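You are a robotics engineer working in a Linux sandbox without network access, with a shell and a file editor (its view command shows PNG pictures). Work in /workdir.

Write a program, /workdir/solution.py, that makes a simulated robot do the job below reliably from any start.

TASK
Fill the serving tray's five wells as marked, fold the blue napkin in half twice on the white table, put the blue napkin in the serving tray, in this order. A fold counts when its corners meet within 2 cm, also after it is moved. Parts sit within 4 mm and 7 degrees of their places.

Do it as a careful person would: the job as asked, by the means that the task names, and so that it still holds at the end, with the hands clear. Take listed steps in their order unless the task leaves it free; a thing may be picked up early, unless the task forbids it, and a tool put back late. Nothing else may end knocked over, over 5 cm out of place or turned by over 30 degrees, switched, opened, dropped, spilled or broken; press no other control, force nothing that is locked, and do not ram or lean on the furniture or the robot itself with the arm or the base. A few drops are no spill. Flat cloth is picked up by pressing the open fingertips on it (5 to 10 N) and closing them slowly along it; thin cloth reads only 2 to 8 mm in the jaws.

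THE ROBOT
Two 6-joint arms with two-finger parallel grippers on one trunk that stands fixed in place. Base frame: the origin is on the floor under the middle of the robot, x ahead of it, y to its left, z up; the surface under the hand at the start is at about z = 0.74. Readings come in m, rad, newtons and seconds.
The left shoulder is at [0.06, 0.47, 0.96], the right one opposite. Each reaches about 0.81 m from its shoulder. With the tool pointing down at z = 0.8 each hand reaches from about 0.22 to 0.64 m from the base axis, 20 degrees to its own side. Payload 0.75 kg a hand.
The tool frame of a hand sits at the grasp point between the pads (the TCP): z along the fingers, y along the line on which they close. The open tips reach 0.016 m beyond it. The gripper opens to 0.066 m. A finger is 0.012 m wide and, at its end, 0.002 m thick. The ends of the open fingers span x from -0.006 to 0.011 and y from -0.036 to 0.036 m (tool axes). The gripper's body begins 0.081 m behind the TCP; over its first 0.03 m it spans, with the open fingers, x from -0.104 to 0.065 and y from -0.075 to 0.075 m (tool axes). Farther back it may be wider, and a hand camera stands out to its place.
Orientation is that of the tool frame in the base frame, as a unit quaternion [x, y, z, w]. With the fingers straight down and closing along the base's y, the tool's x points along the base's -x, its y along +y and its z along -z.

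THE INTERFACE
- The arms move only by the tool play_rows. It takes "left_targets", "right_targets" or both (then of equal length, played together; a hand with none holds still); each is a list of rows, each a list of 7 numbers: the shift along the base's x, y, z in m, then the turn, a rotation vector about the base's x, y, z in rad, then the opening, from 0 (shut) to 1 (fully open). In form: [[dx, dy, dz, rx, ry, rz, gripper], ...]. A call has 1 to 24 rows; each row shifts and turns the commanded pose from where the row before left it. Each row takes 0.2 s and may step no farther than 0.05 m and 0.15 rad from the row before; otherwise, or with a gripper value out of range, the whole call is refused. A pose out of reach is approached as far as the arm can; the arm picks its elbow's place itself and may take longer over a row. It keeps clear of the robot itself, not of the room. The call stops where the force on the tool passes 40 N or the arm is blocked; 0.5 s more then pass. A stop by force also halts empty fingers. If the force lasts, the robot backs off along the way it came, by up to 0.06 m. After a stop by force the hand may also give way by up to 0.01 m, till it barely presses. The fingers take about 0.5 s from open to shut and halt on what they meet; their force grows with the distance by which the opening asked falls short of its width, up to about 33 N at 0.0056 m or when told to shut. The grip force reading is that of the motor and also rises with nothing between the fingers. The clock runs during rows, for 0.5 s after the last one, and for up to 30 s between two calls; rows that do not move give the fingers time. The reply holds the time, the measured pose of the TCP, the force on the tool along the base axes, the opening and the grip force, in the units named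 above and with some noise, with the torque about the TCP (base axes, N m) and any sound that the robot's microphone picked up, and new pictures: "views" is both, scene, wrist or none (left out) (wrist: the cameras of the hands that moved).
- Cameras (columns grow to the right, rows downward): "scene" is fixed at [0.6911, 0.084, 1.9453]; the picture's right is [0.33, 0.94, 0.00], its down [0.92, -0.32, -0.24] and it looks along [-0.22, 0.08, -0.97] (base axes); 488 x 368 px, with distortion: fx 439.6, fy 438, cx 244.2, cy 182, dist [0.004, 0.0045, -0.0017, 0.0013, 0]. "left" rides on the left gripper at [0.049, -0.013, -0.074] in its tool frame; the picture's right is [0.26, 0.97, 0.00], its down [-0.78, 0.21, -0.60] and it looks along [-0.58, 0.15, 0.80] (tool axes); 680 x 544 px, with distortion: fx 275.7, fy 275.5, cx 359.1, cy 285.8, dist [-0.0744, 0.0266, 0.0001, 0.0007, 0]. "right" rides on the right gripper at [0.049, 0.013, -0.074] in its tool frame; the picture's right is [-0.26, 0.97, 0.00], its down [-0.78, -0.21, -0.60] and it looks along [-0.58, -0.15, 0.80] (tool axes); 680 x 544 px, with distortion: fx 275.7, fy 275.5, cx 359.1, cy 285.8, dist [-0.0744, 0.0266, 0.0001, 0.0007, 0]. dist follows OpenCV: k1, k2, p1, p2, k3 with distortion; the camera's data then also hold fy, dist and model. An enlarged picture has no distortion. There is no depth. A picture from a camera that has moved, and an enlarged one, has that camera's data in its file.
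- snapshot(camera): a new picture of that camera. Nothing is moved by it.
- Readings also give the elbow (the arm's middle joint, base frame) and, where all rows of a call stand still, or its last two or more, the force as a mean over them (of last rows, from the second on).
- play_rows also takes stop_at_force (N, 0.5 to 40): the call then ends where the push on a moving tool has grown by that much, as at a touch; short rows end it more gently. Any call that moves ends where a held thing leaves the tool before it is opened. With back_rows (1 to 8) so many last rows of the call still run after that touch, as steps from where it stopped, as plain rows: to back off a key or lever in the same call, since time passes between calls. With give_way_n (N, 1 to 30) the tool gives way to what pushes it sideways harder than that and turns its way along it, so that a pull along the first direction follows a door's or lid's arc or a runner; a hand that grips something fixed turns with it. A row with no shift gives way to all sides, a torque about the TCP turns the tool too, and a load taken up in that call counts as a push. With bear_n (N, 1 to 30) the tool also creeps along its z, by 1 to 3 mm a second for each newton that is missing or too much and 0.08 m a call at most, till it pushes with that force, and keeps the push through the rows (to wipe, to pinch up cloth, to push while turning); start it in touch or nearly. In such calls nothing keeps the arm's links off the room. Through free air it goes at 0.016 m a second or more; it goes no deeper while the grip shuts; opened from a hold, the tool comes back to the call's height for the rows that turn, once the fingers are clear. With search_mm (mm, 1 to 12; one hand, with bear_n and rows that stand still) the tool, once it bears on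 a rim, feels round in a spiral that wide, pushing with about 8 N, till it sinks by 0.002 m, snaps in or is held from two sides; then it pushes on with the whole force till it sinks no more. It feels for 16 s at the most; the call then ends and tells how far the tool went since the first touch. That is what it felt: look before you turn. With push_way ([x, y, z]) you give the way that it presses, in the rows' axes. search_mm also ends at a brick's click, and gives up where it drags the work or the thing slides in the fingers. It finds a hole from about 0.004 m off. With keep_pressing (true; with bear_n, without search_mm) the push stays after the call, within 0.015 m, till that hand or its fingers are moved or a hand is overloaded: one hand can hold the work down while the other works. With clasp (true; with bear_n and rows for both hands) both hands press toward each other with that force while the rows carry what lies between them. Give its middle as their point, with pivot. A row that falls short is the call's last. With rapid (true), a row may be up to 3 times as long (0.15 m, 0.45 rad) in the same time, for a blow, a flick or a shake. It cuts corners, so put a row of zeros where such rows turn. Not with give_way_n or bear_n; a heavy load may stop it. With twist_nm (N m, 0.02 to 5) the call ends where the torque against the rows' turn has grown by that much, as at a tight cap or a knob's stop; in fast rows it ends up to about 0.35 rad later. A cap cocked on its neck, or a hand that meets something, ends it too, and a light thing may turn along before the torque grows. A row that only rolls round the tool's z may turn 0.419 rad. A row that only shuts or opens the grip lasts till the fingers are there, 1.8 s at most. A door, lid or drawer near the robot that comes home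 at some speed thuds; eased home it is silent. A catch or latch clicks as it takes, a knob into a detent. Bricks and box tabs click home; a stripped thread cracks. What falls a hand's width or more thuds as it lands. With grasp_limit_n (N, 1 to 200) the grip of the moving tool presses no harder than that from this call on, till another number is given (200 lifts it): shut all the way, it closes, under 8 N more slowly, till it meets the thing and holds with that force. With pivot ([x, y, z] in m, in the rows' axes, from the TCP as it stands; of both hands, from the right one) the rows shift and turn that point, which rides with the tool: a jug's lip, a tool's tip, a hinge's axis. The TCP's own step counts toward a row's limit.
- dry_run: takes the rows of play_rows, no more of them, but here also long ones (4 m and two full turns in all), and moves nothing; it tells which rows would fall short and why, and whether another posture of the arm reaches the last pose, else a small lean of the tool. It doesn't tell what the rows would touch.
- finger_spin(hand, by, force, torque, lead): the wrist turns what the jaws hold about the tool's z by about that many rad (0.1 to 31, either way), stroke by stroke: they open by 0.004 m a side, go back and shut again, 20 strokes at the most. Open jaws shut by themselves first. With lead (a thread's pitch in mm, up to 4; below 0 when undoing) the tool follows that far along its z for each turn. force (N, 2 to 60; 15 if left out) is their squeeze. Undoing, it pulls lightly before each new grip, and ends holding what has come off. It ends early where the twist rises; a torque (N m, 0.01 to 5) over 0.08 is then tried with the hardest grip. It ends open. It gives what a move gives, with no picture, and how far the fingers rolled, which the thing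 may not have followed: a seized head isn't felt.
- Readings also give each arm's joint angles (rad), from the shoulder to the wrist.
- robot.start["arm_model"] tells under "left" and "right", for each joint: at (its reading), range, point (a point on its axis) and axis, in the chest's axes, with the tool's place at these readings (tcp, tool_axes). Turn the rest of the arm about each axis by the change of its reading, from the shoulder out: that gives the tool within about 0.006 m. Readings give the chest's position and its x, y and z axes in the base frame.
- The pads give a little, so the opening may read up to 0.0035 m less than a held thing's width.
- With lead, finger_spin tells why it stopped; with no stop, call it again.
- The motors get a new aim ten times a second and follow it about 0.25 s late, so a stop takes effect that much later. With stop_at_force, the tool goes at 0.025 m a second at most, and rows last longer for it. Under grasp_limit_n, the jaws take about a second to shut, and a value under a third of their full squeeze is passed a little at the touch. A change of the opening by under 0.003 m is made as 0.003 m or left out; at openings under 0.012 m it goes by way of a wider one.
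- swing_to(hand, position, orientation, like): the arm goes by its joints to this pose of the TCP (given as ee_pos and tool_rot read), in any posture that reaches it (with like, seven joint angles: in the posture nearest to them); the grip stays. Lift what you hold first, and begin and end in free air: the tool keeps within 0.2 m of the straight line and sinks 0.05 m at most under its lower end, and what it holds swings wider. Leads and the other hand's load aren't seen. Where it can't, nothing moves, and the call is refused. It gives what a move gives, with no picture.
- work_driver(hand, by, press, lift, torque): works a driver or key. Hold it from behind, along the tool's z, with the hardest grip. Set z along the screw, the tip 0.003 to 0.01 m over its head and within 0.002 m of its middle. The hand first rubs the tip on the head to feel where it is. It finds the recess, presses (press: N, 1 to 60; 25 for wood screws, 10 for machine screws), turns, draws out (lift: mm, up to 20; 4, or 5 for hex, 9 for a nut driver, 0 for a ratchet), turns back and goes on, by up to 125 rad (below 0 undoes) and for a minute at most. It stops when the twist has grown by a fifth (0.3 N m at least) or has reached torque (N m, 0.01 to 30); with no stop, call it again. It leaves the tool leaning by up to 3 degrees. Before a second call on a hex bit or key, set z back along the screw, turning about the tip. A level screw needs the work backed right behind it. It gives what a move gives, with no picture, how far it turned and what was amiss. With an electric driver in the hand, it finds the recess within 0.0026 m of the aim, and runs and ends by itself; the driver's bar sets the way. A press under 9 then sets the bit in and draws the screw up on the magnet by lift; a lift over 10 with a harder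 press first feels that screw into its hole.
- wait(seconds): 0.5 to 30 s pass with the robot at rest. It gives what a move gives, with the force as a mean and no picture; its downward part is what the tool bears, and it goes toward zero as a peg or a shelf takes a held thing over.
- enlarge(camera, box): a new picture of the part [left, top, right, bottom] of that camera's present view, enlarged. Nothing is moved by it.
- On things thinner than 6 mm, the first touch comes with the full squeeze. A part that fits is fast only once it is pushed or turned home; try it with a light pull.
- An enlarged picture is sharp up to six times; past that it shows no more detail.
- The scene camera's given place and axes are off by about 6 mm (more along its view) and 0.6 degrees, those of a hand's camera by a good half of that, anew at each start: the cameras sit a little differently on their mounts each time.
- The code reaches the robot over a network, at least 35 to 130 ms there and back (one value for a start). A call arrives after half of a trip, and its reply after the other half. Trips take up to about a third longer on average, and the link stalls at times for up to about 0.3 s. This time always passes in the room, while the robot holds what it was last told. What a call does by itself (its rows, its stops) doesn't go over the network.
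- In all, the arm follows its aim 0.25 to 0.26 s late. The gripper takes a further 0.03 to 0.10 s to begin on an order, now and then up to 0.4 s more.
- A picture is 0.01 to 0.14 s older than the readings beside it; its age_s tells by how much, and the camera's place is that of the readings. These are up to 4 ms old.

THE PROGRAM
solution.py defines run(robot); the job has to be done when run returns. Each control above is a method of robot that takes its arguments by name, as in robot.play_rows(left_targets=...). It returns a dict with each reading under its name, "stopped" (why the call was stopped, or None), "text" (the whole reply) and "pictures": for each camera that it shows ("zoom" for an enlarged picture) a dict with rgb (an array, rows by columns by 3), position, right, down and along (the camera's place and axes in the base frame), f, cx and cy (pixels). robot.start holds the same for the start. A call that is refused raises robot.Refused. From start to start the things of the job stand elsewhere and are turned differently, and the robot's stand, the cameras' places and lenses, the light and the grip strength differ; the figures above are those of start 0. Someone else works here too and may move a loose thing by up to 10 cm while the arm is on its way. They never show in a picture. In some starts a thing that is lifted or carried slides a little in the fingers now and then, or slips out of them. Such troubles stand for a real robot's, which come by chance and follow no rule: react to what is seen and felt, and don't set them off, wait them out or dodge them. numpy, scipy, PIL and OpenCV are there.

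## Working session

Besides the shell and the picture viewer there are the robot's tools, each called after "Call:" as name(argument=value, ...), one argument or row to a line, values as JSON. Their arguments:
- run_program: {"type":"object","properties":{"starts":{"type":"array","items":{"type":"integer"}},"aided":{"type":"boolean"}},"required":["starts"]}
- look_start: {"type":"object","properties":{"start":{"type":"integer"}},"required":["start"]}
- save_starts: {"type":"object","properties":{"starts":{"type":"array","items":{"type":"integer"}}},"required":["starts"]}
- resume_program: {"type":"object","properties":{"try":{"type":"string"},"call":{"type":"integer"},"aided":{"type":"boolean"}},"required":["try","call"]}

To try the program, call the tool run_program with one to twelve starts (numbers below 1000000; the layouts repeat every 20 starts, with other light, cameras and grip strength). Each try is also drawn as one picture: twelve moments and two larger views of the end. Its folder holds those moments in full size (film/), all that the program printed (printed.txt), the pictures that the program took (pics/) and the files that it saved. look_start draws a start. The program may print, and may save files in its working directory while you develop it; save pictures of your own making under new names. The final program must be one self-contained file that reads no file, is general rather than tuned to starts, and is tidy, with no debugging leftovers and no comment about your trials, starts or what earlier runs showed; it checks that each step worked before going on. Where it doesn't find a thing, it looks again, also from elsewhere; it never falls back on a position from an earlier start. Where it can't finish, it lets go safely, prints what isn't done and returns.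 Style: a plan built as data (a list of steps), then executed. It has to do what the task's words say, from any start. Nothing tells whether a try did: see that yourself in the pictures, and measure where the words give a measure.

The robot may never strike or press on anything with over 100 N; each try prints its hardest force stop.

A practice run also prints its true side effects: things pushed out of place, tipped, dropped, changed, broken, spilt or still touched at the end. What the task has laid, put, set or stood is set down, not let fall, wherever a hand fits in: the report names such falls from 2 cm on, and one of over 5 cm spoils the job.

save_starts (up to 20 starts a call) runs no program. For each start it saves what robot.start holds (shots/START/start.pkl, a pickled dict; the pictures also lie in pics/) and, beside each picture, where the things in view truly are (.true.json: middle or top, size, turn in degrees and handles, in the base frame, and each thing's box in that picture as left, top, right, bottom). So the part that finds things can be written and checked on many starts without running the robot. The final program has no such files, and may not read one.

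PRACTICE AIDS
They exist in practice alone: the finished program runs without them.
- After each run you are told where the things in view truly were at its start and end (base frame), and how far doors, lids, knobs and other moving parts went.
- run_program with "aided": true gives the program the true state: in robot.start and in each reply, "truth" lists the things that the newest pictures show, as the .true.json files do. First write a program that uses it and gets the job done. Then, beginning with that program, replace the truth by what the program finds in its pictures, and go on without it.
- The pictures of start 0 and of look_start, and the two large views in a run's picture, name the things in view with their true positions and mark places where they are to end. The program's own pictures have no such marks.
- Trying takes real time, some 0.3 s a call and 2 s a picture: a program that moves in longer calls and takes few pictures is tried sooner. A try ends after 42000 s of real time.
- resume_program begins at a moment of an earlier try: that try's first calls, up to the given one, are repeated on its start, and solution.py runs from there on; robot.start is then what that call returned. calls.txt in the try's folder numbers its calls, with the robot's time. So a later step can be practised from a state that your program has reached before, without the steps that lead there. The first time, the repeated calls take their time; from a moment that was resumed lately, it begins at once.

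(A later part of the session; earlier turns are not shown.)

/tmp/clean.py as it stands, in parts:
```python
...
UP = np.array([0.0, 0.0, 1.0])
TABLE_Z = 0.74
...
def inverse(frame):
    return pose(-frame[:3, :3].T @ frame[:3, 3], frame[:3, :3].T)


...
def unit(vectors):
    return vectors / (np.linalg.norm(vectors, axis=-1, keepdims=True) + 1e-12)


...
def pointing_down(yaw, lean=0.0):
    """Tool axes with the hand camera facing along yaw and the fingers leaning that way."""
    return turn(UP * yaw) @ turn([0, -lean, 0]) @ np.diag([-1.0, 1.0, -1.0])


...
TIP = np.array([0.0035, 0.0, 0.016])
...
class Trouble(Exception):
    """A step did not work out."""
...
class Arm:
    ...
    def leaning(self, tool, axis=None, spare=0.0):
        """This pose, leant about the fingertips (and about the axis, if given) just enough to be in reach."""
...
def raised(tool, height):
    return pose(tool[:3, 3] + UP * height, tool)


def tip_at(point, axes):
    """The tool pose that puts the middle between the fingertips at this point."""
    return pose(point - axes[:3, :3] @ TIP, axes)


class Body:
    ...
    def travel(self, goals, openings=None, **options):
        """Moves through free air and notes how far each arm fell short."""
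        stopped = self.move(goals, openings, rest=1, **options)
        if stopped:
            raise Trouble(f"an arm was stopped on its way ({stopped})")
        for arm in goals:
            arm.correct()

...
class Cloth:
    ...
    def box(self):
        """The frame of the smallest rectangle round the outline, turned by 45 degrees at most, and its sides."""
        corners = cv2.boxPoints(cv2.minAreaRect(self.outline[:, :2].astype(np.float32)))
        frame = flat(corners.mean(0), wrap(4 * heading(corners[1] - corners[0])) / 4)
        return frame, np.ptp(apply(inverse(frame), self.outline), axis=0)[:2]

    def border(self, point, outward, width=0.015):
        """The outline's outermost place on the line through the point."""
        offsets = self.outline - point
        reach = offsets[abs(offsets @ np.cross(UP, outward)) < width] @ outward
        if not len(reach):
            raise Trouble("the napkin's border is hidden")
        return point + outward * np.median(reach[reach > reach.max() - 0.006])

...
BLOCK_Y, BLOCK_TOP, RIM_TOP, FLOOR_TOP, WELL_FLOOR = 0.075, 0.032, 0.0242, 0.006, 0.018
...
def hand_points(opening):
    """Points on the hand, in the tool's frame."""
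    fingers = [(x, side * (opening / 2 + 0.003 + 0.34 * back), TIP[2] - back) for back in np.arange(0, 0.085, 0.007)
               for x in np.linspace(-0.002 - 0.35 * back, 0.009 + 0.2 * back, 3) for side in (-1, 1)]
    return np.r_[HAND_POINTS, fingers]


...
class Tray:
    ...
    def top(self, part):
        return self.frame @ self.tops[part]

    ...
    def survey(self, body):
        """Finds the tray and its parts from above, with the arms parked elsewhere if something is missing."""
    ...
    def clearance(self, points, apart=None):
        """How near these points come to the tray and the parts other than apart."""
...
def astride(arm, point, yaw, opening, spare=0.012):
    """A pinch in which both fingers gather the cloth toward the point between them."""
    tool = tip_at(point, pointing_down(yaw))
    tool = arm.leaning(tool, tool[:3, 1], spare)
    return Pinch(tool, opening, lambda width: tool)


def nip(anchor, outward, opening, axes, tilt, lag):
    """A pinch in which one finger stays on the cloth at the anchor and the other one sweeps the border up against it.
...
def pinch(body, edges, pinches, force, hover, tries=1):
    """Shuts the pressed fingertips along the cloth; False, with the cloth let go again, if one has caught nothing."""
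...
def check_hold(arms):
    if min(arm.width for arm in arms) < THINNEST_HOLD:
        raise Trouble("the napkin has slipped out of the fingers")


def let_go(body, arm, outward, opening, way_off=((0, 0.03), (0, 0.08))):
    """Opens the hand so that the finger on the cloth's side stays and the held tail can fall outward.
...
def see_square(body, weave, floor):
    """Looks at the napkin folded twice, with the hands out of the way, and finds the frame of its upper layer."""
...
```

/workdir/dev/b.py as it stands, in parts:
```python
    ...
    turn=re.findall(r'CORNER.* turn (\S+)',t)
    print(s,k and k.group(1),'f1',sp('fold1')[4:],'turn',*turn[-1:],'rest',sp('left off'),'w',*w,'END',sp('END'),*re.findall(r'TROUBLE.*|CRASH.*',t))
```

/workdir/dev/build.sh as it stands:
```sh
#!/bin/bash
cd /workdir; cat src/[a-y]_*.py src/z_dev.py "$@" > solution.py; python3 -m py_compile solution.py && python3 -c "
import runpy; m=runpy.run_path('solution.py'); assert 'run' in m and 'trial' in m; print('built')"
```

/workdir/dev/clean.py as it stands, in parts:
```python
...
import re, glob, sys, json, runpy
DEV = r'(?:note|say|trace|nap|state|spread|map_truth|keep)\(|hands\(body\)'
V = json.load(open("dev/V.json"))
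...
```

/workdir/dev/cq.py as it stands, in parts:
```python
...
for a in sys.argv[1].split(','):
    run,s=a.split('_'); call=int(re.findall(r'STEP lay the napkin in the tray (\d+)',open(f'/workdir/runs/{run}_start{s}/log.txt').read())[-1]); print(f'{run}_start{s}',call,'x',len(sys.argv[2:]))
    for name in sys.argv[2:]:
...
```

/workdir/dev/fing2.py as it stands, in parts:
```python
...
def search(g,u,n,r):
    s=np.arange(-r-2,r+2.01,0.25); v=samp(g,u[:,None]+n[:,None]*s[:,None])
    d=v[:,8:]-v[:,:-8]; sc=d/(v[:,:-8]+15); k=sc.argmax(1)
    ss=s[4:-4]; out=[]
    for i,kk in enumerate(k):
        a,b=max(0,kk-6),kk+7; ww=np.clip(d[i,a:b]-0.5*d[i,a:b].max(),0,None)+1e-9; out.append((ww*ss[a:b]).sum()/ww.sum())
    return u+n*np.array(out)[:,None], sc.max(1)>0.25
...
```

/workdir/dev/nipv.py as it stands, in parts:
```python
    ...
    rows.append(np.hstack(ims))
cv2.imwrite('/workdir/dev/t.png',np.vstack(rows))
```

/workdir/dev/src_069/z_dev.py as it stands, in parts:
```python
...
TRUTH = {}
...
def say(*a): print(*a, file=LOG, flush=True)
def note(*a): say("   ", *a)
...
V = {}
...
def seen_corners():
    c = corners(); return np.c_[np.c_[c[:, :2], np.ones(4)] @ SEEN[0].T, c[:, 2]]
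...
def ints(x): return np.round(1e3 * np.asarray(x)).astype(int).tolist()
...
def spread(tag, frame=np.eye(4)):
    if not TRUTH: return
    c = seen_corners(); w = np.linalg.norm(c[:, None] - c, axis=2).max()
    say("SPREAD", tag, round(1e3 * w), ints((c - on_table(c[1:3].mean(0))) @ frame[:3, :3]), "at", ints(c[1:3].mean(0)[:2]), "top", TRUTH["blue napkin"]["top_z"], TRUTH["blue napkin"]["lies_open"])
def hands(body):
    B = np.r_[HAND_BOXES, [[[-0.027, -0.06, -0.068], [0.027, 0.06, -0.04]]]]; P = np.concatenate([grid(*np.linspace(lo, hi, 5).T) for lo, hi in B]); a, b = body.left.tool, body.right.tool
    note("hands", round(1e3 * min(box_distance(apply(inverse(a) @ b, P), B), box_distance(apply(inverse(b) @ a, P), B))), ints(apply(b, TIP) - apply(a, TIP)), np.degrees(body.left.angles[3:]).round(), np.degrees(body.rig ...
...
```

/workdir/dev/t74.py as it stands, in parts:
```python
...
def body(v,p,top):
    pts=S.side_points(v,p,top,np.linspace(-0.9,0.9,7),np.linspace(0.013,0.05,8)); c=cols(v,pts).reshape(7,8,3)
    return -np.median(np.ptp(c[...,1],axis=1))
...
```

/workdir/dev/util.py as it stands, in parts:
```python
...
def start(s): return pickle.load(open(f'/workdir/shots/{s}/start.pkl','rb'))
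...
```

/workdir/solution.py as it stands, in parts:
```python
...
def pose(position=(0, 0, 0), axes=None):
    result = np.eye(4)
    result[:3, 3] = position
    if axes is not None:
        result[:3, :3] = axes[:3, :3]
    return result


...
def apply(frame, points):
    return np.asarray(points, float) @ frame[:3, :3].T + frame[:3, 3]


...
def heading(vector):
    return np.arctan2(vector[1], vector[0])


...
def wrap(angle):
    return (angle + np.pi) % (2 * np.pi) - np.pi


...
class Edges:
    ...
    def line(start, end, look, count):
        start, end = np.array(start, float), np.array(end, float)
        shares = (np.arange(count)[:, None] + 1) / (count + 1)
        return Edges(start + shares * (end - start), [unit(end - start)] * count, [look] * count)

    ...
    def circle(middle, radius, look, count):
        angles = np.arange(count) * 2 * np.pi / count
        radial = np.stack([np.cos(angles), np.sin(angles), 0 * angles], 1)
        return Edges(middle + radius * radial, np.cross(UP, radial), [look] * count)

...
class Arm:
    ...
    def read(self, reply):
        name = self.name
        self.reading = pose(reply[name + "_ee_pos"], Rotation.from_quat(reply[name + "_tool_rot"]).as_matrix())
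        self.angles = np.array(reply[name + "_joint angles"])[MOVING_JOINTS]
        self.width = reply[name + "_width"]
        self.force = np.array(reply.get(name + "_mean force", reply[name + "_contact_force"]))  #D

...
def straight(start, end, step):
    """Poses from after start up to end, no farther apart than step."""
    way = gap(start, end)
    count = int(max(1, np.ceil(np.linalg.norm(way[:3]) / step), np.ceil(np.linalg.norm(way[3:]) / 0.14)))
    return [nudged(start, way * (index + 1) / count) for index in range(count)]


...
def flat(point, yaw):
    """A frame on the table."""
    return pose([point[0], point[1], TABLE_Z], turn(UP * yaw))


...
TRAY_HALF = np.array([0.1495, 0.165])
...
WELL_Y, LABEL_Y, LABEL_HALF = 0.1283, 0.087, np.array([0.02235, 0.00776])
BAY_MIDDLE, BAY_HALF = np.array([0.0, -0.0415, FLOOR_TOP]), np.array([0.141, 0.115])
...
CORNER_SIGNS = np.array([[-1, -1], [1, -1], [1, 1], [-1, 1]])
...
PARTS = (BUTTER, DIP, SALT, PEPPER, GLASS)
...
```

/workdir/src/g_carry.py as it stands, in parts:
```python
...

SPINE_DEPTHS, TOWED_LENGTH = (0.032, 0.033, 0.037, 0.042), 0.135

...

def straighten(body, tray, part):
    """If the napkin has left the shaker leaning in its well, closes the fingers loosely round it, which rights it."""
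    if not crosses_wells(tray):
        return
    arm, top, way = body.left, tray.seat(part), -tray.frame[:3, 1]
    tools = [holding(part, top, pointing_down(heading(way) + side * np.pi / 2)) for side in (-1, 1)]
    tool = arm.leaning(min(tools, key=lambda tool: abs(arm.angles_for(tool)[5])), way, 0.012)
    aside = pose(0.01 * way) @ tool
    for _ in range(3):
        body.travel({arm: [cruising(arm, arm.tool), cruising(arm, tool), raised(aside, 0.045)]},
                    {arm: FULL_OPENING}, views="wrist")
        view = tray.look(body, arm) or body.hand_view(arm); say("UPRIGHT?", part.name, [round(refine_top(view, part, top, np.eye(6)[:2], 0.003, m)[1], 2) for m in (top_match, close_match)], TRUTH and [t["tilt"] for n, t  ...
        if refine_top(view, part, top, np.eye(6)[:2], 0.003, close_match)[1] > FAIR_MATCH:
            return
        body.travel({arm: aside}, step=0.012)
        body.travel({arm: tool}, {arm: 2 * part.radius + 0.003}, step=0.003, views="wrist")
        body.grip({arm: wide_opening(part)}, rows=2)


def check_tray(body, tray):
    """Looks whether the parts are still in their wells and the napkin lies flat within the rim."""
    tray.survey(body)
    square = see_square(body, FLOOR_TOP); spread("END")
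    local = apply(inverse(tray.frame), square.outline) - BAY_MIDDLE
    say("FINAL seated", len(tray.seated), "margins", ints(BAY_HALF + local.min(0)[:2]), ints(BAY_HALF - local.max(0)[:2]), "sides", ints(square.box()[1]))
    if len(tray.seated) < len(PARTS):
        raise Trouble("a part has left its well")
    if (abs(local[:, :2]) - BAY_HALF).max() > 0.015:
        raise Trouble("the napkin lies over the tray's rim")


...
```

```bash
cd /workdir; sed -n 1,150p src/e_fill.py; cat dev/layouts.txt | head -40; tail -12 runs/073_start291/log.txt | cut -c1-260; tail -12 runs/072_start282/log.txt | cut -c1-260
```

```text
# ---------------------------------------------------------------- filling the wells

DOWN = [0, 0, -1]
YAWS = np.radians(np.arange(0, 360, 12))
PAD = np.array([0.0025, 0.0, 0.0])
CRUISE_Z = TABLE_Z + 0.138
WELL_AIMS = ((0, 0), (0.001, -0.001), (0, 0), (-0.001, 0.001))
PARKS = {"left": ([0.24, 0.56, 1.0], [0.12, 0.70, 1.0]), "right": ([0.24, -0.50, 1.0], [0.12, -0.66, 1.0])}
FURNITURE = np.array([[[-0.3, -0.7, 0.0], [0.19, 0.7, 0.84]], [[0.0, -1.0, 0.0], [1.2, 1.0, TABLE_Z]]])
HAND_BOXES = np.array([[[-0.026, -0.076, -0.098], [0.026, 0.076, -0.068]],
                       [[-0.106, -0.023, -0.135], [-0.03, 0.023, -0.092]],
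                       [[0.02, -0.03, -0.088], [0.066, 0.03, -0.062]],
                       [[-0.03, -0.03, -0.23], [0.03, 0.03, -0.098]]])
HAND_POINTS = np.concatenate([grid(*np.linspace(low, high, 5).T) for low, high in HAND_BOXES])


class Cramped(Trouble):
    """There is no room for the hand at a part."""


def finger_points(opening):
    """Points on the fingers and in the space that they close on, in the tool's frame."""
    return np.array([(x, share * (opening / 2 + 0.003 + 0.34 * back), TIP[2] - back)
                     for back in np.arange(0, 0.085, 0.007)
                     for x in np.linspace(-0.002 - 0.35 * back, 0.009 + 0.2 * back, 3)
                     for share in np.linspace(-1, 1, 5)])


def hand_points(opening):
    """Points on the hand, in the tool's frame."""
    return np.r_[HAND_POINTS, finger_points(opening)]


def cruising(arm, tool):
    """This pose, raised if need be till the hand clears all that stands on the table."""
    return arm.leaning(raised(tool, max(0.0, CRUISE_Z - tool[2, 3])), spare=0.008)


def parked(arm, place):
    return pose(PARKS[arm.name][place], pointing_down(-0.3 * arm.hand))


def park(body, arms, place=0):
    """Takes the hands out of the scene camera's way."""
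    body.travel({arm: [cruising(arm, arm.tool), parked(arm, place)] for arm in arms})


def unwind(body, arm):
    """If the forearm is rolled far round, raises the hand with its wrist as it is and swings it out of the way."""
    if abs(arm.angles[3]) > 1.4:
        angles, tip = arm.angles_for(arm.aim), apply(arm.aim, TIP)
        body.play({arm: arm.wrist_way(angles, angles[3:], np.linspace(tip, [*tip[:2], CRUISE_Z + 0.04], 6))})
        body.swing(arm, arm.reading_for(parked(arm, 0), 1), 1)


def stand_down(body):
    """Sets down what the hands hold, lets go, and takes them away."""
    holders = {arm: 0.0 for arm in body.arms.values() if arm.opening == 0 and arm.width > THINNEST_HOLD}
    for _ in range(3 if holders else 0):
        body.grip(holders, rows=24, bear_n=2, push_way=DOWN)
    for arm in holders:
        body.grip({arm: min(FULL_OPENING, arm.width + 0.02)}, rows=4)
        body.move({arm: raised(arm.tool, 0.1)}, step=0.02)


class Tray:
    """Where the tray stands and where the top of each part is; the parts' frames are kept in the tray's frame."""

    def __init__(self):
        self.frame, self.tops, self.seated, self.mistakes = np.eye(4), {}, set(), []

    def top(self, part):
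        return self.frame @ self.tops[part]

    def seat(self, part):
        """Where the part's top is when it stands in its well."""
        return self.frame @ pose([part.well_x, WELL_Y, WELL_FLOOR + part.height])

    def is_seated(self, view, part):
        top, match = refine_top(view, part, self.seat(part), np.eye(6)[:2], 0.006)
        note("seated?", part.name, round(match, 2), 1e3 * gap(self.seat(part), top)[:2])
        astray = np.linalg.norm(gap(self.seat(part), top)[:2])
        if part in self.seated:
            return match > FAINT_MATCH and astray < 0.008
        return match + tint_match(view, part, top, np.zeros((1, 6)))[0] > FAIR_MATCH and astray < 0.004

    def put(self, part, top):
        self.tops[part] = inverse(self.frame) @ top

    def survey(self, body):
        """Finds the tray and its parts from above, with the arms parked elsewhere if something is missing."""
        for place in range(2):
            park(body, body.arms.values(), place)
            rough = spot_tray(body.scene_view())
            view = body.scene_view(apply(rough, np.c_[CORNER_SIGNS * (TRAY_HALF + 0.04), np.zeros(4)]))
            found = fit_tray(view, rough)
            if found is None:
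                continue
            self.frame, shift = found
            body.scene_shift += shift
            view.camera[:3, 3] += shift
            tops = {part: self.seat(part) for part in PARTS if self.is_seated(view, part)}
            self.seated = set(tops)
            for part in PARTS:
                top = None if part in tops else spot_part(view, part, self.frame, tops, self.mistakes)
                if top is not None:
                    tops[part] = top
            self.tops = {part: inverse(self.frame) @ top for part, top in tops.items()}
            if len(tops) == len(PARTS):
                break
        if not self.tops:
            raise Trouble("the tray and its parts are not in sight")
        return view

    def edges_from(self, eye):
        return tray_edges(apply(inverse(self.frame), eye)).moved(self.frame)

    def look(self, body, arm, loose=0.001):
        """The hand camera's picture, placed by the tray's edges in it; None if they are not where they should be."""
        view = body.hand_view(arm)
        for part in self.tops:
            ends = [apply(self.top(part), part.radius * ring(12) - UP * depth) for depth in (0, part.height)]
            cv2.fillConvexPoly(view.hidden, cv2.convexHull(view.project(np.concatenate(ends)).astype(np.int32)), 1)
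        for slide in (loose, 0.004):
            moved = arm.take_bearings(view, self.edges_from, slide)
            if moved is not None:
                self.frame = moved @ self.frame
                return body.hand_view(arm)
        return None

    def clearance(self, points, apart=None):
        """How near these points come to the tray and the parts other than apart."""
        local = apply(inverse(self.frame), points)
        distances = [box_distance(local, TRAY_BOXES)]
        for part, top in self.tops.items():
            if part != apart:
                x, y, z = apply(inverse(top), local).T
                beyond = np.c_[np.hypot(x, y) - part.radius, z, -z - part.height]
                distances.append(np.linalg.norm(np.maximum(beyond, 0), axis=1).min())
        return min(distances)


def get_bearings(body, tray):
    """Finds the tray and the parts, learns how the left hand truly lies, and tells the two shakers apart."""
    arm, views = body.left, [tray.survey(body)]
    for turned, aside in ((-0.7, 0.03), (0.7, -0.03), (0.0, 0.06), (-1.4, -0.06)):
        middle = tray.frame[:3, 3] + UP * 0.165
        yaw = arm.bearing(middle) + turned
== 0 [0.342, 0.2883, 0.9901] [0.3507, 0.0002, 0.9515] [0.6911 0.084  1.9453] [-0.0001, -0.0001, 0.9601]
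   serving tray [0.568, 0.34, 0.756] [0.3, 0.33, 0.032] 86.0
   juice glass [0.585, 0.424, 0.786] [0.056, 0.055, 0.08] 86.0
   green dip pot [0.676, 0.372, 0.769] [0.05, 0.049, 0.046] 86.0
   yellow butter pot [0.668, 0.272, 0.767] [0.043, 0.042, 0.042] 86.0
   white salt shaker [0.571, 0.245, 0.773] [0.027, 0.027, 0.055] 86.0
   black pepper shaker [0.578, 0.329, 0.773] [0.027, 0.027, 0.055] 86.0
   blue napkin [[0.261, 0.169], [0.259, -0.194], [0.62, -0.203], [0.622, 0.161]]
   white table [0.52, 0.13, 0.74] [0.9, 0.61] -90.0
   serving tray [0.61, 0.337, 0.746] [0.282, 0.23] 86.0
== 1 [0.3359, 0.3741, 1.0646] [0.3499, 0.0191, 0.9498] [ 0.3015 -0.1402  1.9244] [0.0001, 0.0001, 0.9601]
   serving tray [0.503, 0.396, 0.756] [0.3, 0.33, 0.032] -98.0
   juice glass [0.481, 0.313, 0.786] [0.056, 0.055, 0.08] -98.0
   green dip pot [0.393, 0.371, 0.769] [0.05, 0.049, 0.046] -98.0
   yellow butter pot [0.407, 0.47, 0.767] [0.043, 0.042, 0.042] -98.0
   white salt shaker [0.506, 0.492, 0.773] [0.027, 0.027, 0.055] -98.0
   black pepper shaker [0.494, 0.407, 0.773] [0.027, 0.027, 0.055] -98.0
   blue napkin [[0.329, 0.131], [0.28, -0.227], [0.633, -0.286], [0.685, 0.074]]
   white table [0.52, 0.13, 0.74] [0.9, 0.61] -90.0
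   serving tray [0.462, 0.402, 0.746] [0.282, 0.23] -98.0
== 2 [0.3782, 0.4308, 1.0434] [0.286, 0.0175, 0.9517] [0.5134 0.2635 1.963 ] [0.0001, 0.0001, 0.9598]
   serving tray [0.565, 0.343, 0.756] [0.3, 0.33, 0.032] -88.0
   juice glass [0.557, 0.258, 0.786] [0.056, 0.055, 0.08] -88.0
   green dip pot [0.461, 0.3, 0.769] [0.05, 0.049, 0.046] -88.0
   yellow butter pot [0.458, 0.4, 0.767] [0.043, 0.042, 0.042] -88.0
   white salt shaker [0.552, 0.438, 0.773] [0.027, 0.027, 0.055] -88.0
   black pepper shaker [0.554, 0.353, 0.773] [0.027, 0.027, 0.055] -88.0
   blue napkin [[0.27, 0.125], [0.247, -0.237], [0.606, -0.266], [0.628, 0.096]]
   white table [0.52, 0.13, 0.74] [0.9, 0.61] -90.0
   serving tray [0.523, 0.342, 0.746] [0.282, 0.23] -88.0
== 3 [0.3305, 0.3938, 1.0613] [0.3504, 0.0209, 0.9506] [0.6681 0.3598 1.9353] [-0.0002, 0.0001, 0.96]
   serving tray [0.558, 0.372, 0.756] [0.3, 0.33, 0.032] -77.0
   juice glass [0.567, 0.287, 0.786] [0.056, 0.055, 0.08] -77.0
   green dip pot [0.464, 0.31, 0.769] [0.05, 0.049, 0.046] -77.0
   yellow butter pot [0.442, 0.408, 0.767] [0.043, 0.042, 0.042] -77.0
   white salt shaker [0.527, 0.463, 0.773] [0.027, 0.027, 0.055] -77.0
   black pepper shaker [0.546, 0.38, 0.773] [0.027, 0.027, 0.055] -77.0
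   blue napkin [[0.311, 0.169], [0.309, -0.194], [0.67, -0.203], [0.672, 0.161]]
   white table [0.57, 0.13, 0.74] [0.9, 0.61] -90.0
   serving tray [0.517, 0.363, 0.746] [0.282, 0.23] -77.0
[141] t=266.0 (667) | l [455.3 295.9 898.1] e[ 5.3 -0.3  4.1] F[-9.  2. -0.] w3.0 
SPREAD towing 16 [[2, -15, 1], [1, -1, 1], [-1, 1, 1], [-10, -7, 1]] at [475, 157] top 0.9 0.16
[142] t=268.6 (687) | l [553.5 383.6 825.2] e[ 4.3 -0.2  1.4] F[-10.   1.   1.] w3.0 
SPREAD towing 17 [[-3, -11, 48], [1, -1, 35], [-1, 1, 35], [-12, -2, 39]] at [498, 220] top 0.828 0.22
[143] t=271.3 (711) | l [650.7 426.7 774.4] e[ 3.2 -2.8  0.3] F[ 5. -1.  2.] w3.0 
SPREAD towing 15 [[-6, -11, 8], [-1, -2, 7], [1, 2, 8], [-10, 3, 8]] at [518, 274] top 0.775 0.25
[144] t=272.7 (719) | l [667.4 442.5 778. ] e[1.6 2.8 2.8] F[-18.   0.   2.] w40.2 
    NAPKIN opened [[511, 276, 747], [516, 286, 747], [518, 290, 748], [506, 290, 747]] 0.768 0.26 d03 d12 d01 d23 d02 d13 15 5 11 12 16 11
[145] t=274.5 (723) | l [668.8 441.3 856.3] e[4.6 1.5 1.1] F[ 1. -0. -5.] w40.2 
[146] t=277.9 (726) | l [ 244.5  558.7 1003.6] e[ 4.5 -1.4  3.7] F[4. 2. 2.] w40.2 | r [ 241.8 -500.1  999.9] e[ 1.8 -0.2  1.4] F[-1.  1.  1.] w44.0 
    square [186, 186]
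RESULT corner w [5.1 3. ] was [12, -9, -3, -11] now [11, -7, -3, -11] moved [-1, 1, 0, 0] = 16 margin -3
[249] t=434.8 (819) | l [408.8 277.8 818.6] e[ 3.2 -0.5  0.7] F[ 6. -4. -3.] w8.4 stops so far: 1, the hardest at 40 N 
SPREAD towing 13 [[-5, -8, 2], [1, 1, 1], [-1, -1, 2], [-12, -2, 1]] at [356, 86] top 0.82 0.24
[250] t=437.4 (834) | l [499.  360.3 820.2] e[ 3.7 -0.6  2.3] F[-6.  0.  1.] w8.4 stops so far: 1, the hardest at 40 N 
SPREAD towing 12 [[-6, -6, 3], [1, -1, 1], [-1, 1, 1], [-11, 3, 1]] at [358, 225] top 0.822 0.24
[251] t=439.9 (848) | l [587.2 409.5 776.2] e[ 4.6 -0.4  2.3] F[-12.   0.   3.] w8.4 stops so far: 1, the hardest at 40 N 
SPREAD towing 12 [[-6, -3, 9], [1, -1, 7], [-1, 1, 7], [-10, 5, 8]] at [412, 292] top 0.778 0.26
[252] t=441.2 (856) | l [600.7 424.1 776.7] e[-0.  -0.2  0.7] F[-14.   0.   2.] w40.2 stops so far: 1, the hardest at 40 N 
    NAPKIN opened [[416, 288, 748], [423, 291, 747], [422, 293, 747], [412, 297, 748]] 0.769 0.26 d03 d12 d01 d23 d02 d13 10 2 8 11 8 13
[253] t=443.3 (861) | l [603.  424.9 856.8] e[2.3 0.6 0.8] F[ 1. -1. -5.] w40.2 stops so far: 1, the hardest at 40 N 
[254] t=446.5 (863) | l [ 246.5  558.7 1001.5] e[ 6.6 -1.6  1.6] F[6. 2. 2.] w40.2 | r [ 239.6 -501.3 1000.7] e[-0.  -1.1  1. ] F[3. 2. 1.] w44.1 stops so far: 1, the hardest at 40 N 
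    square [181, 183]
RESULT corner w [8.7 8.4] was [5, -8, -4, -11] now [5, -6, -3, -11] moved [0, 2, 1, -1] = 13 margin 3
```

```bash
cd /workdir; grep "serving tray" dev/layouts.txt | awk '{ if (NR%2==1) printf "%d  %s  |", (NR-1)/2, $0; else print $0}' | sed 's/serving tray//g'; grep -h "stack" runs/071_start*/log.txt; ls runs/073_start291 runs/073_start291/film
```

```text
0      [0.568, 0.34, 0.756] [0.3, 0.33, 0.032] 86.0  |    [0.61, 0.337, 0.746] [0.282, 0.23] 86.0
1      [0.503, 0.396, 0.756] [0.3, 0.33, 0.032] -98.0  |    [0.462, 0.402, 0.746] [0.282, 0.23] -98.0
2      [0.565, 0.343, 0.756] [0.3, 0.33, 0.032] -88.0  |    [0.523, 0.342, 0.746] [0.282, 0.23] -88.0
3      [0.558, 0.372, 0.756] [0.3, 0.33, 0.032] -77.0  |    [0.517, 0.363, 0.746] [0.282, 0.23] -77.0
4      [0.465, 0.354, 0.756] [0.3, 0.33, 0.032] -94.0  |    [0.424, 0.357, 0.746] [0.282, 0.23] -94.0
5      [0.476, 0.392, 0.756] [0.3, 0.33, 0.032] 81.0  |    [0.517, 0.386, 0.746] [0.282, 0.23] 81.0
6      [0.495, 0.377, 0.756] [0.3, 0.33, 0.032] -93.0  |    [0.453, 0.379, 0.746] [0.282, 0.23] -93.0
7      [0.461, 0.385, 0.756] [0.3, 0.33, 0.032] 177.0  |    [0.463, 0.426, 0.746] [0.282, 0.23] 177.0
8      [0.453, 0.354, 0.756] [0.3, 0.33, 0.032] -94.0  |    [0.412, 0.357, 0.746] [0.282, 0.23] -94.0
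9      [0.446, 0.347, 0.756] [0.3, 0.33, 0.032] -91.0  |    [0.405, 0.348, 0.746] [0.282, 0.23] -91.0
10      [0.608, 0.373, 0.756] [0.3, 0.33, 0.032] -12.0  |    [0.6, 0.333, 0.746] [0.282, 0.23] -12.0
11      [0.527, 0.384, 0.756] [0.3, 0.33, 0.032] 85.0  |    [0.569, 0.381, 0.746] [0.282, 0.23] 85.0
12      [0.477, 0.351, 0.756] [0.3, 0.33, 0.032] -92.0  |    [0.435, 0.353, 0.746] [0.282, 0.23] -92.0
13      [0.611, 0.399, 0.756] [0.3, 0.33, 0.032] 2.0  |    [0.612, 0.357, 0.746] [0.282, 0.23] 2.0
14      [0.528, 0.38, 0.756] [0.3, 0.33, 0.032] -174.0  |    [0.523, 0.421, 0.746] [0.282, 0.23] -174.0
15      [0.538, 0.354, 0.756] [0.3, 0.33, 0.032] 87.0  |    [0.579, 0.351, 0.746] [0.282, 0.23] 87.0
16      [0.528, 0.376, 0.756] [0.3, 0.33, 0.032] -81.0  |    [0.487, 0.37, 0.746] [0.282, 0.23] -81.0
17      [0.561, 0.351, 0.756] [0.3, 0.33, 0.032] 78.0  |    [0.602, 0.343, 0.746] [0.282, 0.23] 78.0
18      [0.462, 0.382, 0.756] [0.3, 0.33, 0.032] -13.0  |    [0.453, 0.342, 0.746] [0.282, 0.23] -13.0
19      [0.567, 0.369, 0.756] [0.3, 0.33, 0.032] 71.0  |    [0.606, 0.356, 0.746] [0.282, 0.23] 71.0
    stack [483, 1] [186, 178] 5.477367752054176
    stack [442, -14] [191, 183] 16.440378030341996
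    stack [458, -5] [186, 184] 5.710584561264261
    stack [458, -4] [186, 184] 5.670361577242056
    stack [458, -4] [186, 184] 5.624619800370479
    stack [467, -20] [186, 190] 13.392488075493848
    stack [446, 3] [189, 181] 7.953072269562847
    stack [490, -5] [184, 185] 3.972492662792776
    stack [445, -24] [188, 183] 15.46120211092897
    stack [455, 9] [188, 182] 3.5763416909320367
    stack [447, -23] [187, 190] 11.309939491894866
    stack [453, -8] [187, 181] 2.436663156212879
    stack [455, -19] [191, 183] 3.247338308801692
    stack [455, -8] [186, 185] 15.843091647802721
runs/073_start291:
calls.pkl
calls.txt
film
film.png
log.txt
pics
printed.txt
solution.py

runs/073_start291/film:
00_0s.png
01_28s.png
02_50s.png
03_67s.png
04_88s.png
05_109s.png
06_144s.png
07_173s.png
08_206s.png
09_244s.png
10_263s.png
11_278s.png
```

View /workdir/runs/072_start282/film.png

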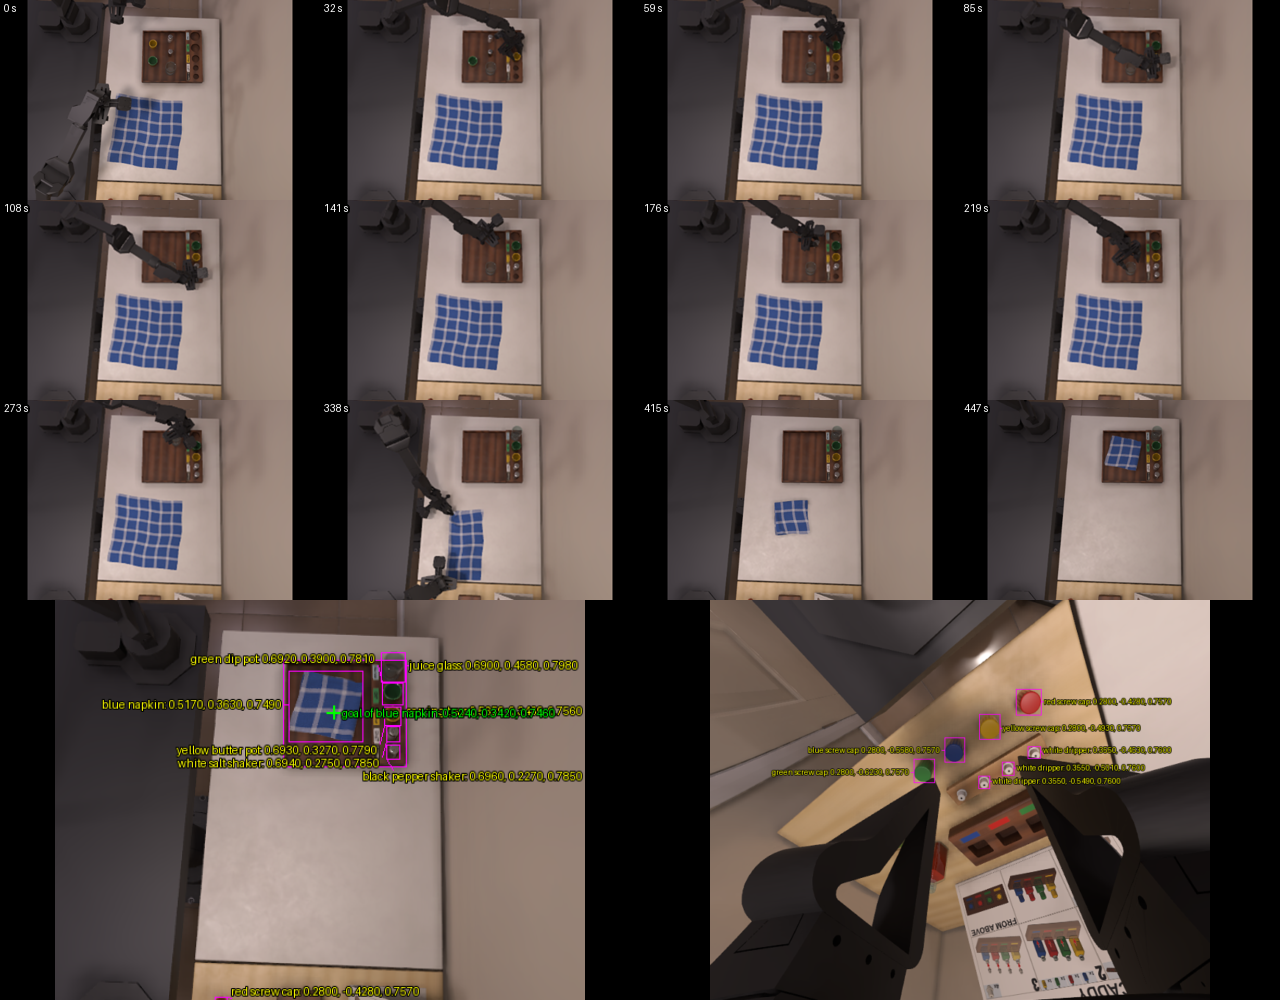

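```bash
cd /workdir; cat > dev/t107.py <<'E'
import runpy, numpy as np, re, cv2, pickle, sys
m=runpy.run_path('solution.py'); globals().update({k:v for k,v in m.items() if not k.startswith('__')})
T=[eval(x) for x in re.findall(r'serving tray (\[.*?\]) \[0.3,', open('dev/layouts.txt').read())]
Yw=[float(x) for x in re.findall(r'serving tray .* \[0.3, 0.33, 0.032\] (\S+)', open('dev/layouts.txt').read())]
L=float(sys.argv[1]); RUN=float(sys.argv[2]); K0=float(sys.argv[3]); K1=float(sys.argv[4])
def towing(start,end):
    tails=[apply(start,-L*Y),apply(end,-(L+RUN)*Y)]
    length=np.linalg.norm(tails[1]-tails[0])
    curve=CubicHermiteSpline([0,length],tails,[K0*start[:3,1],K1*end[:3,1]])
    frames=[flat(curve(w),heading(curve(w,1))-np.pi/2)@pose(L*Y) for w in np.arange(0.006,length,0.012)]
    return frames+straight(frames[-1],end,0.012)
ims=[]
for i in (0,5,19,11,1,2,9,3,7,14,13,18):
    tr=flat(T[i],np.radians(Yw[i])); im=np.full((420,330,3),255,np.uint8)
    px=lambda p:np.int32(np.c_[(np.atleast_2d(p)[:,0]-0.18)*500,(0.62-np.atleast_2d(p)[:,1])*500])
    cv2.polylines(im,[px(apply(tr,np.c_[CORNER_SIGNS*TRAY_HALF,np.zeros(4)]))],True,(0,60,120),1)
    cv2.polylines(im,[px(apply(tr,BAY_MIDDLE+np.c_[CORNER_SIGNS*BAY_HALF,np.zeros(4)]))],True,(0,60,120),1)
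    for p in PARTS: cv2.circle(im,tuple(px(apply(tr,[p.well_x,WELL_Y,0]))[0].tolist()),int(p.radius*500),(0,0,255),-1)
    st=flat([0.455,-0.01],np.radians(8+45))@pose(0.097*Y)
    yaw=wrap(4*np.radians(Yw[i]))/4+(np.pi/4 if tr[0,1]<-0.7 else -np.pi/4)
    en=flat(apply(tr,BAY_MIDDLE),yaw)@pose(0.097*Y)
    fr=towing(st,en); sh=np.array([[0,0.032,0],[0.13,-0.097,0],[0,-0.227,0],[-0.13,-0.097,0]])
    for f in fr[::4]+fr[-1:]: cv2.polylines(im,[px(apply(f,sh))],True,(255,170,170),1)
    cv2.polylines(im,[px(np.array([f[:3,3] for f in fr]))],False,(0,140,0),2)
    cv2.polylines(im,[px(np.array([apply(f,-L*Y) for f in fr]))],False,(0,0,0),1)
    far=max(np.linalg.norm(f[:2,3]-[0.06,0.47]) for f in fr)
    cv2.line(im,(17,0),(17,420),(150,150,150)); cv2.putText(im,f'{i} far {far:.2f} n {len(fr)}',(30,410),0,0.5,(0,0,0)); ims.append(im)
cv2.imwrite('dev/t.png',np.vstack([np.hstack(ims[k:k+4]) for k in (0,4,8)]))
E
python3 dev/t107.py 0.135 0.03 0.7 0.7
```

```text
(no output)
```

View /workdir/dev/t.png

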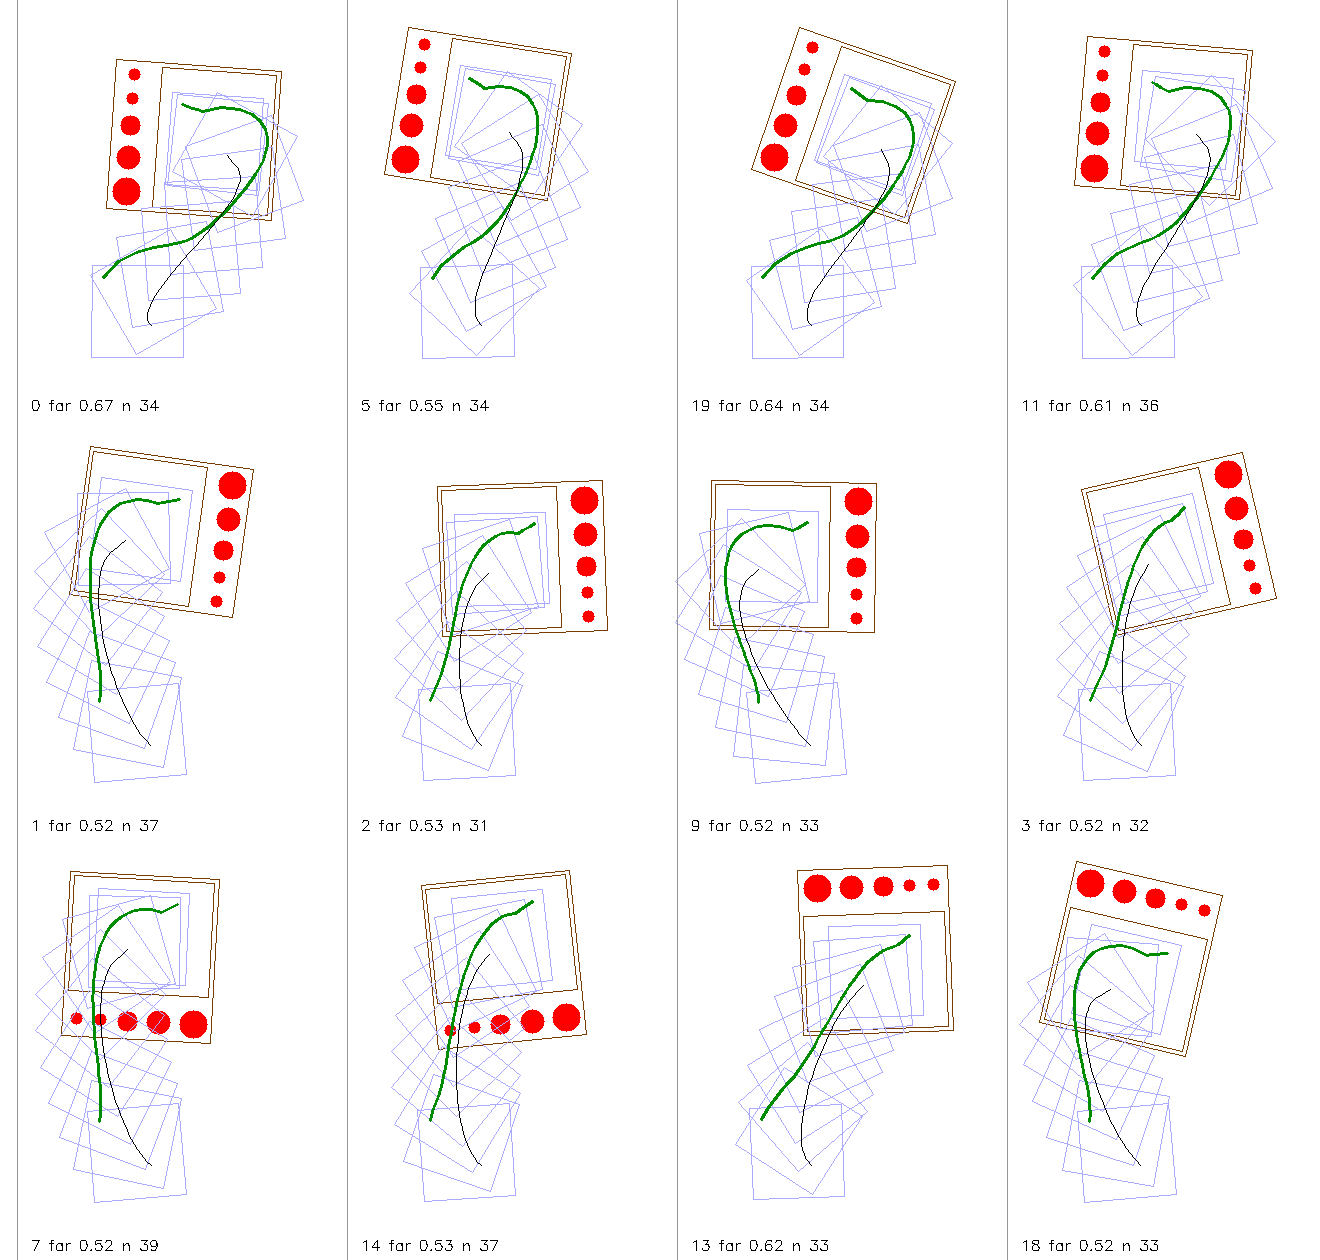

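```bash
cd /workdir; cp -r src dev/src_075; python3 - <<'E'
s=open('src/g_carry.py').read()
a=s.index('SPINE_DEPTHS, TOWED'); b=s.index('def straighten')
new='''CORNER_DEPTHS, TOWED_LENGTH = (0.032, 0.033, 0.037, 0.042), 0.135


def towing(start, end):
    """Frames for a hand that tows a flat thing from lying behind the frame start to lying behind the frame end."""
    tails = [apply(start, -TOWED_LENGTH * Y), apply(end, -(TOWED_LENGTH + 0.04) * Y)]
    length = np.linalg.norm(tails[1] - tails[0])
    curve = CubicHermiteSpline([0, length], tails, [0.8 * start[:3, 1], 0.8 * end[:3, 1]])
    frames = [flat(curve(way), heading(curve(way, 1)) - np.pi / 2) @ pose(TOWED_LENGTH * Y)
              for way in np.arange(0.004, length, 0.008)]
    return frames + straight(frames[-1], end, 0.01)


def towing_heights(tray, frames):
    """How high the leading corner has to be at each frame for the napkin to pass over the rim and the parts."""
    ways = np.r_[0, np.cumsum(np.linalg.norm(np.diff([frame[:3, 3] for frame in frames], axis=0), axis=1))]
    needs = np.full(len(frames), 0.07)
    for index, frame in enumerate(frames):
        for part in tray.tops:
            aside, ahead, height = apply(inverse(frame), tray.top(part)[:3, 3])
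            if abs(aside) < 0.1 + part.radius and abs(ahead + 0.02) < 0.04 + part.radius:
                needs[index] = max(needs[index], min(0.17, height + 0.04 + 0.7 * abs(aside)))
    heights = (needs - 0.7 * abs(ways - ways[:, None])).max(1)
    return np.minimum(heights, np.minimum(0.035 + 1.2 * ways, FLOOR_TOP + 0.012 + 0.9 * (ways[-1] - ways)))


def crosses_wells(tray):
    """Whether the row of wells lies to the right of the bay, so that the napkin has to pass over it."""
    return tray.frame[1, 1] < -np.sqrt(0.5)


def bay_frame(tray):
    """The frame of the napkin's place in the tray, with y along the diagonal on which it comes in.

    That one runs to the left, and toward the wells if they lie on the near side, or else away from the robot.
    """
    wells_near = tray.frame[0, 1] < -np.sqrt(0.5)
    yaw = wrap(4 * heading(tray.frame[:3, 0])) / 4 + np.pi / 4 * (1 if wells_near else -1)
    return flat(apply(tray.frame, BAY_MIDDLE), yaw)


def lay_in_tray(body, tray):
    """Nips the folded napkin where all its layers join, lifts that corner and tows the rest after it into the tray."""
    arm = body.left
    for depth in CORNER_DEPTHS:
        tray.survey(body)
        square = see_square(body, 0.0); spread("before carry")
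        frame, _ = square.box(); note("stack", ints(frame[:2, 3]), ints(square.box()[1]), np.degrees(heading(frame[:3, 0])))
        ahead = unit(frame[:3, 1] - frame[:3, 0])
        anchor = square.border(frame[:3, 3], ahead, 0.02) - depth * ahead
        hold = nip(anchor, ahead, depth + 0.018, astride(arm, anchor, heading(ahead) - np.pi / 2, 0).tool, 0.157, 0.005)
        if pinch(body, square.edges[(square.edges.points - anchor) @ ahead < -0.01], {arm: hold}, 4, 0.022):
            break
    else:
        raise Trouble("the folded napkin is not caught")
    start = flat(apply(arm.tool, TIP), heading(ahead) - np.pi / 2)
    frames = towing(start, bay_frame(tray) @ pose(Y * ((anchor - frame[:3, 3]) @ ahead - V["short"])))
    tools = [arm.leaning(tip_at(apply(each, UP * height), each @ pose(axes=pointing_down(0))), spare=0.008)
             for each, height in zip(frames, towing_heights(tray, frames))]
    note("room", round(1e3 * min(tray.clearance(apply(tool, hand_points(0))) for tool in tools[:-3])), ints(towing_heights(tray, frames).max()))
    tools = [raised(arm.tool, 0.02)] + tools; towed(arm, start, 0)
    for way in np.array_split(np.arange(len(tools)), V["stages"]):
        body.travel({arm: [tools[index] for index in way]}, step=0.02, views="wrist"); towed(arm, frames[way[-1] - 1], way[-1])
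        check_hold([arm])
    let_go(body, arm, frames[-1][:3, 1], 0.04)


'''
new=new.replace('V["stages"]','V["tows"]')
s=s[:a]+new+s[b:]
s=s.replace('''"sides", ints(square.box()[1]))''','''"sides", ints(square.box()[1]), "off", ints((square.box()[0][:3, 3] - bay_frame(tray)[:3, 3]) @ bay_frame(tray)[:3, :2]), "turn", round(np.degrees(wrap(4 * (heading(square.box()[0][:3, 0]) - heading(tray.frame[:3, 0]))) / 4)))''')
open('src/g_carry.py','w').write(s)
s=open('src/z_dev.py').read()
s=s.replace('def hands(body):','''def towed(arm, frame, index):
    if not TRUTH: return
    c = seen_corners(); tip = apply(arm.tool, TIP); line = tip - c.mean(0); w = np.linalg.norm(c[:, None] - c, axis=2).max()
    say("TOWED", index, "tip", ints(tip - UP * TABLE_Z), "plan", round(np.degrees(heading(frame[:3, 1]))), "is", round(np.degrees(heading(line))), "len", ints(np.linalg.norm(line[:2])), "z", ints(c[:, 2].mean() - TABLE_Z), "spread", ints(w), "w", round(1e3 * arm.width, 1))
def hands(body):''')
open('src/z_dev.py','w').write(s)
s=open('dev/clean.py').read().replace('spread|map_truth','spread|towed|map_truth'); open('dev/clean.py','w').write(s)
E
echo '{"gx":0.038,"dx":0.001,"dy":-0.004,"short":0.004,"tows":6}' > dev/V.json
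cat dev/e22.py; dev/build.sh dev/e22.py
cat > dev/tw.py <<'E'
"""tow summary: tw.py RUN [v]"""
import sys,re,glob
for d in sorted(glob.glob(f'/workdir/runs/{sys.argv[1]}_start*'),key=lambda x:int(x.split('start')[-1])):
    t=open(d+'/log.txt').read(); s=int(d.split('start')[-1]); t=t[t.rfind('STEP lay the'):]
    m=re.findall(r'TOWED (\d+) tip (\[.*?\]) plan (\S+) is (\S+) len (\S+) z (\S+) spread (\S+) w (\S+)',t)
    f=re.search(r'FINAL (.*)',t); room=re.search(r'room (.*)',t)
    print(s,'L%d'%(s%20),'room',room and room.group(1),'lag',*[int(x[3])-int(x[2]) for x in m],'| spr',*[x[6] for x in m],'| w',*[x[7] for x in m[::3]],'|',f and f.group(1).replace(',',''),*re.findall(r'TROUBLE.*|CRASH.*',t))
    if len(sys.argv)>2:
        for x in m: print('    ',*x)
E
```

```text
def nip_trial(body, tray, weave):
    V["depths"] = V["depths"][:V.get("tries", 1)]
    try: take_closed_corner(body, weave); print("CAUGHT", round(1e3 * body.right.width, 1))
    except Trouble as t: print("MISSED", t)
def trial(robot): drive(robot, lambda s: {})
built
```

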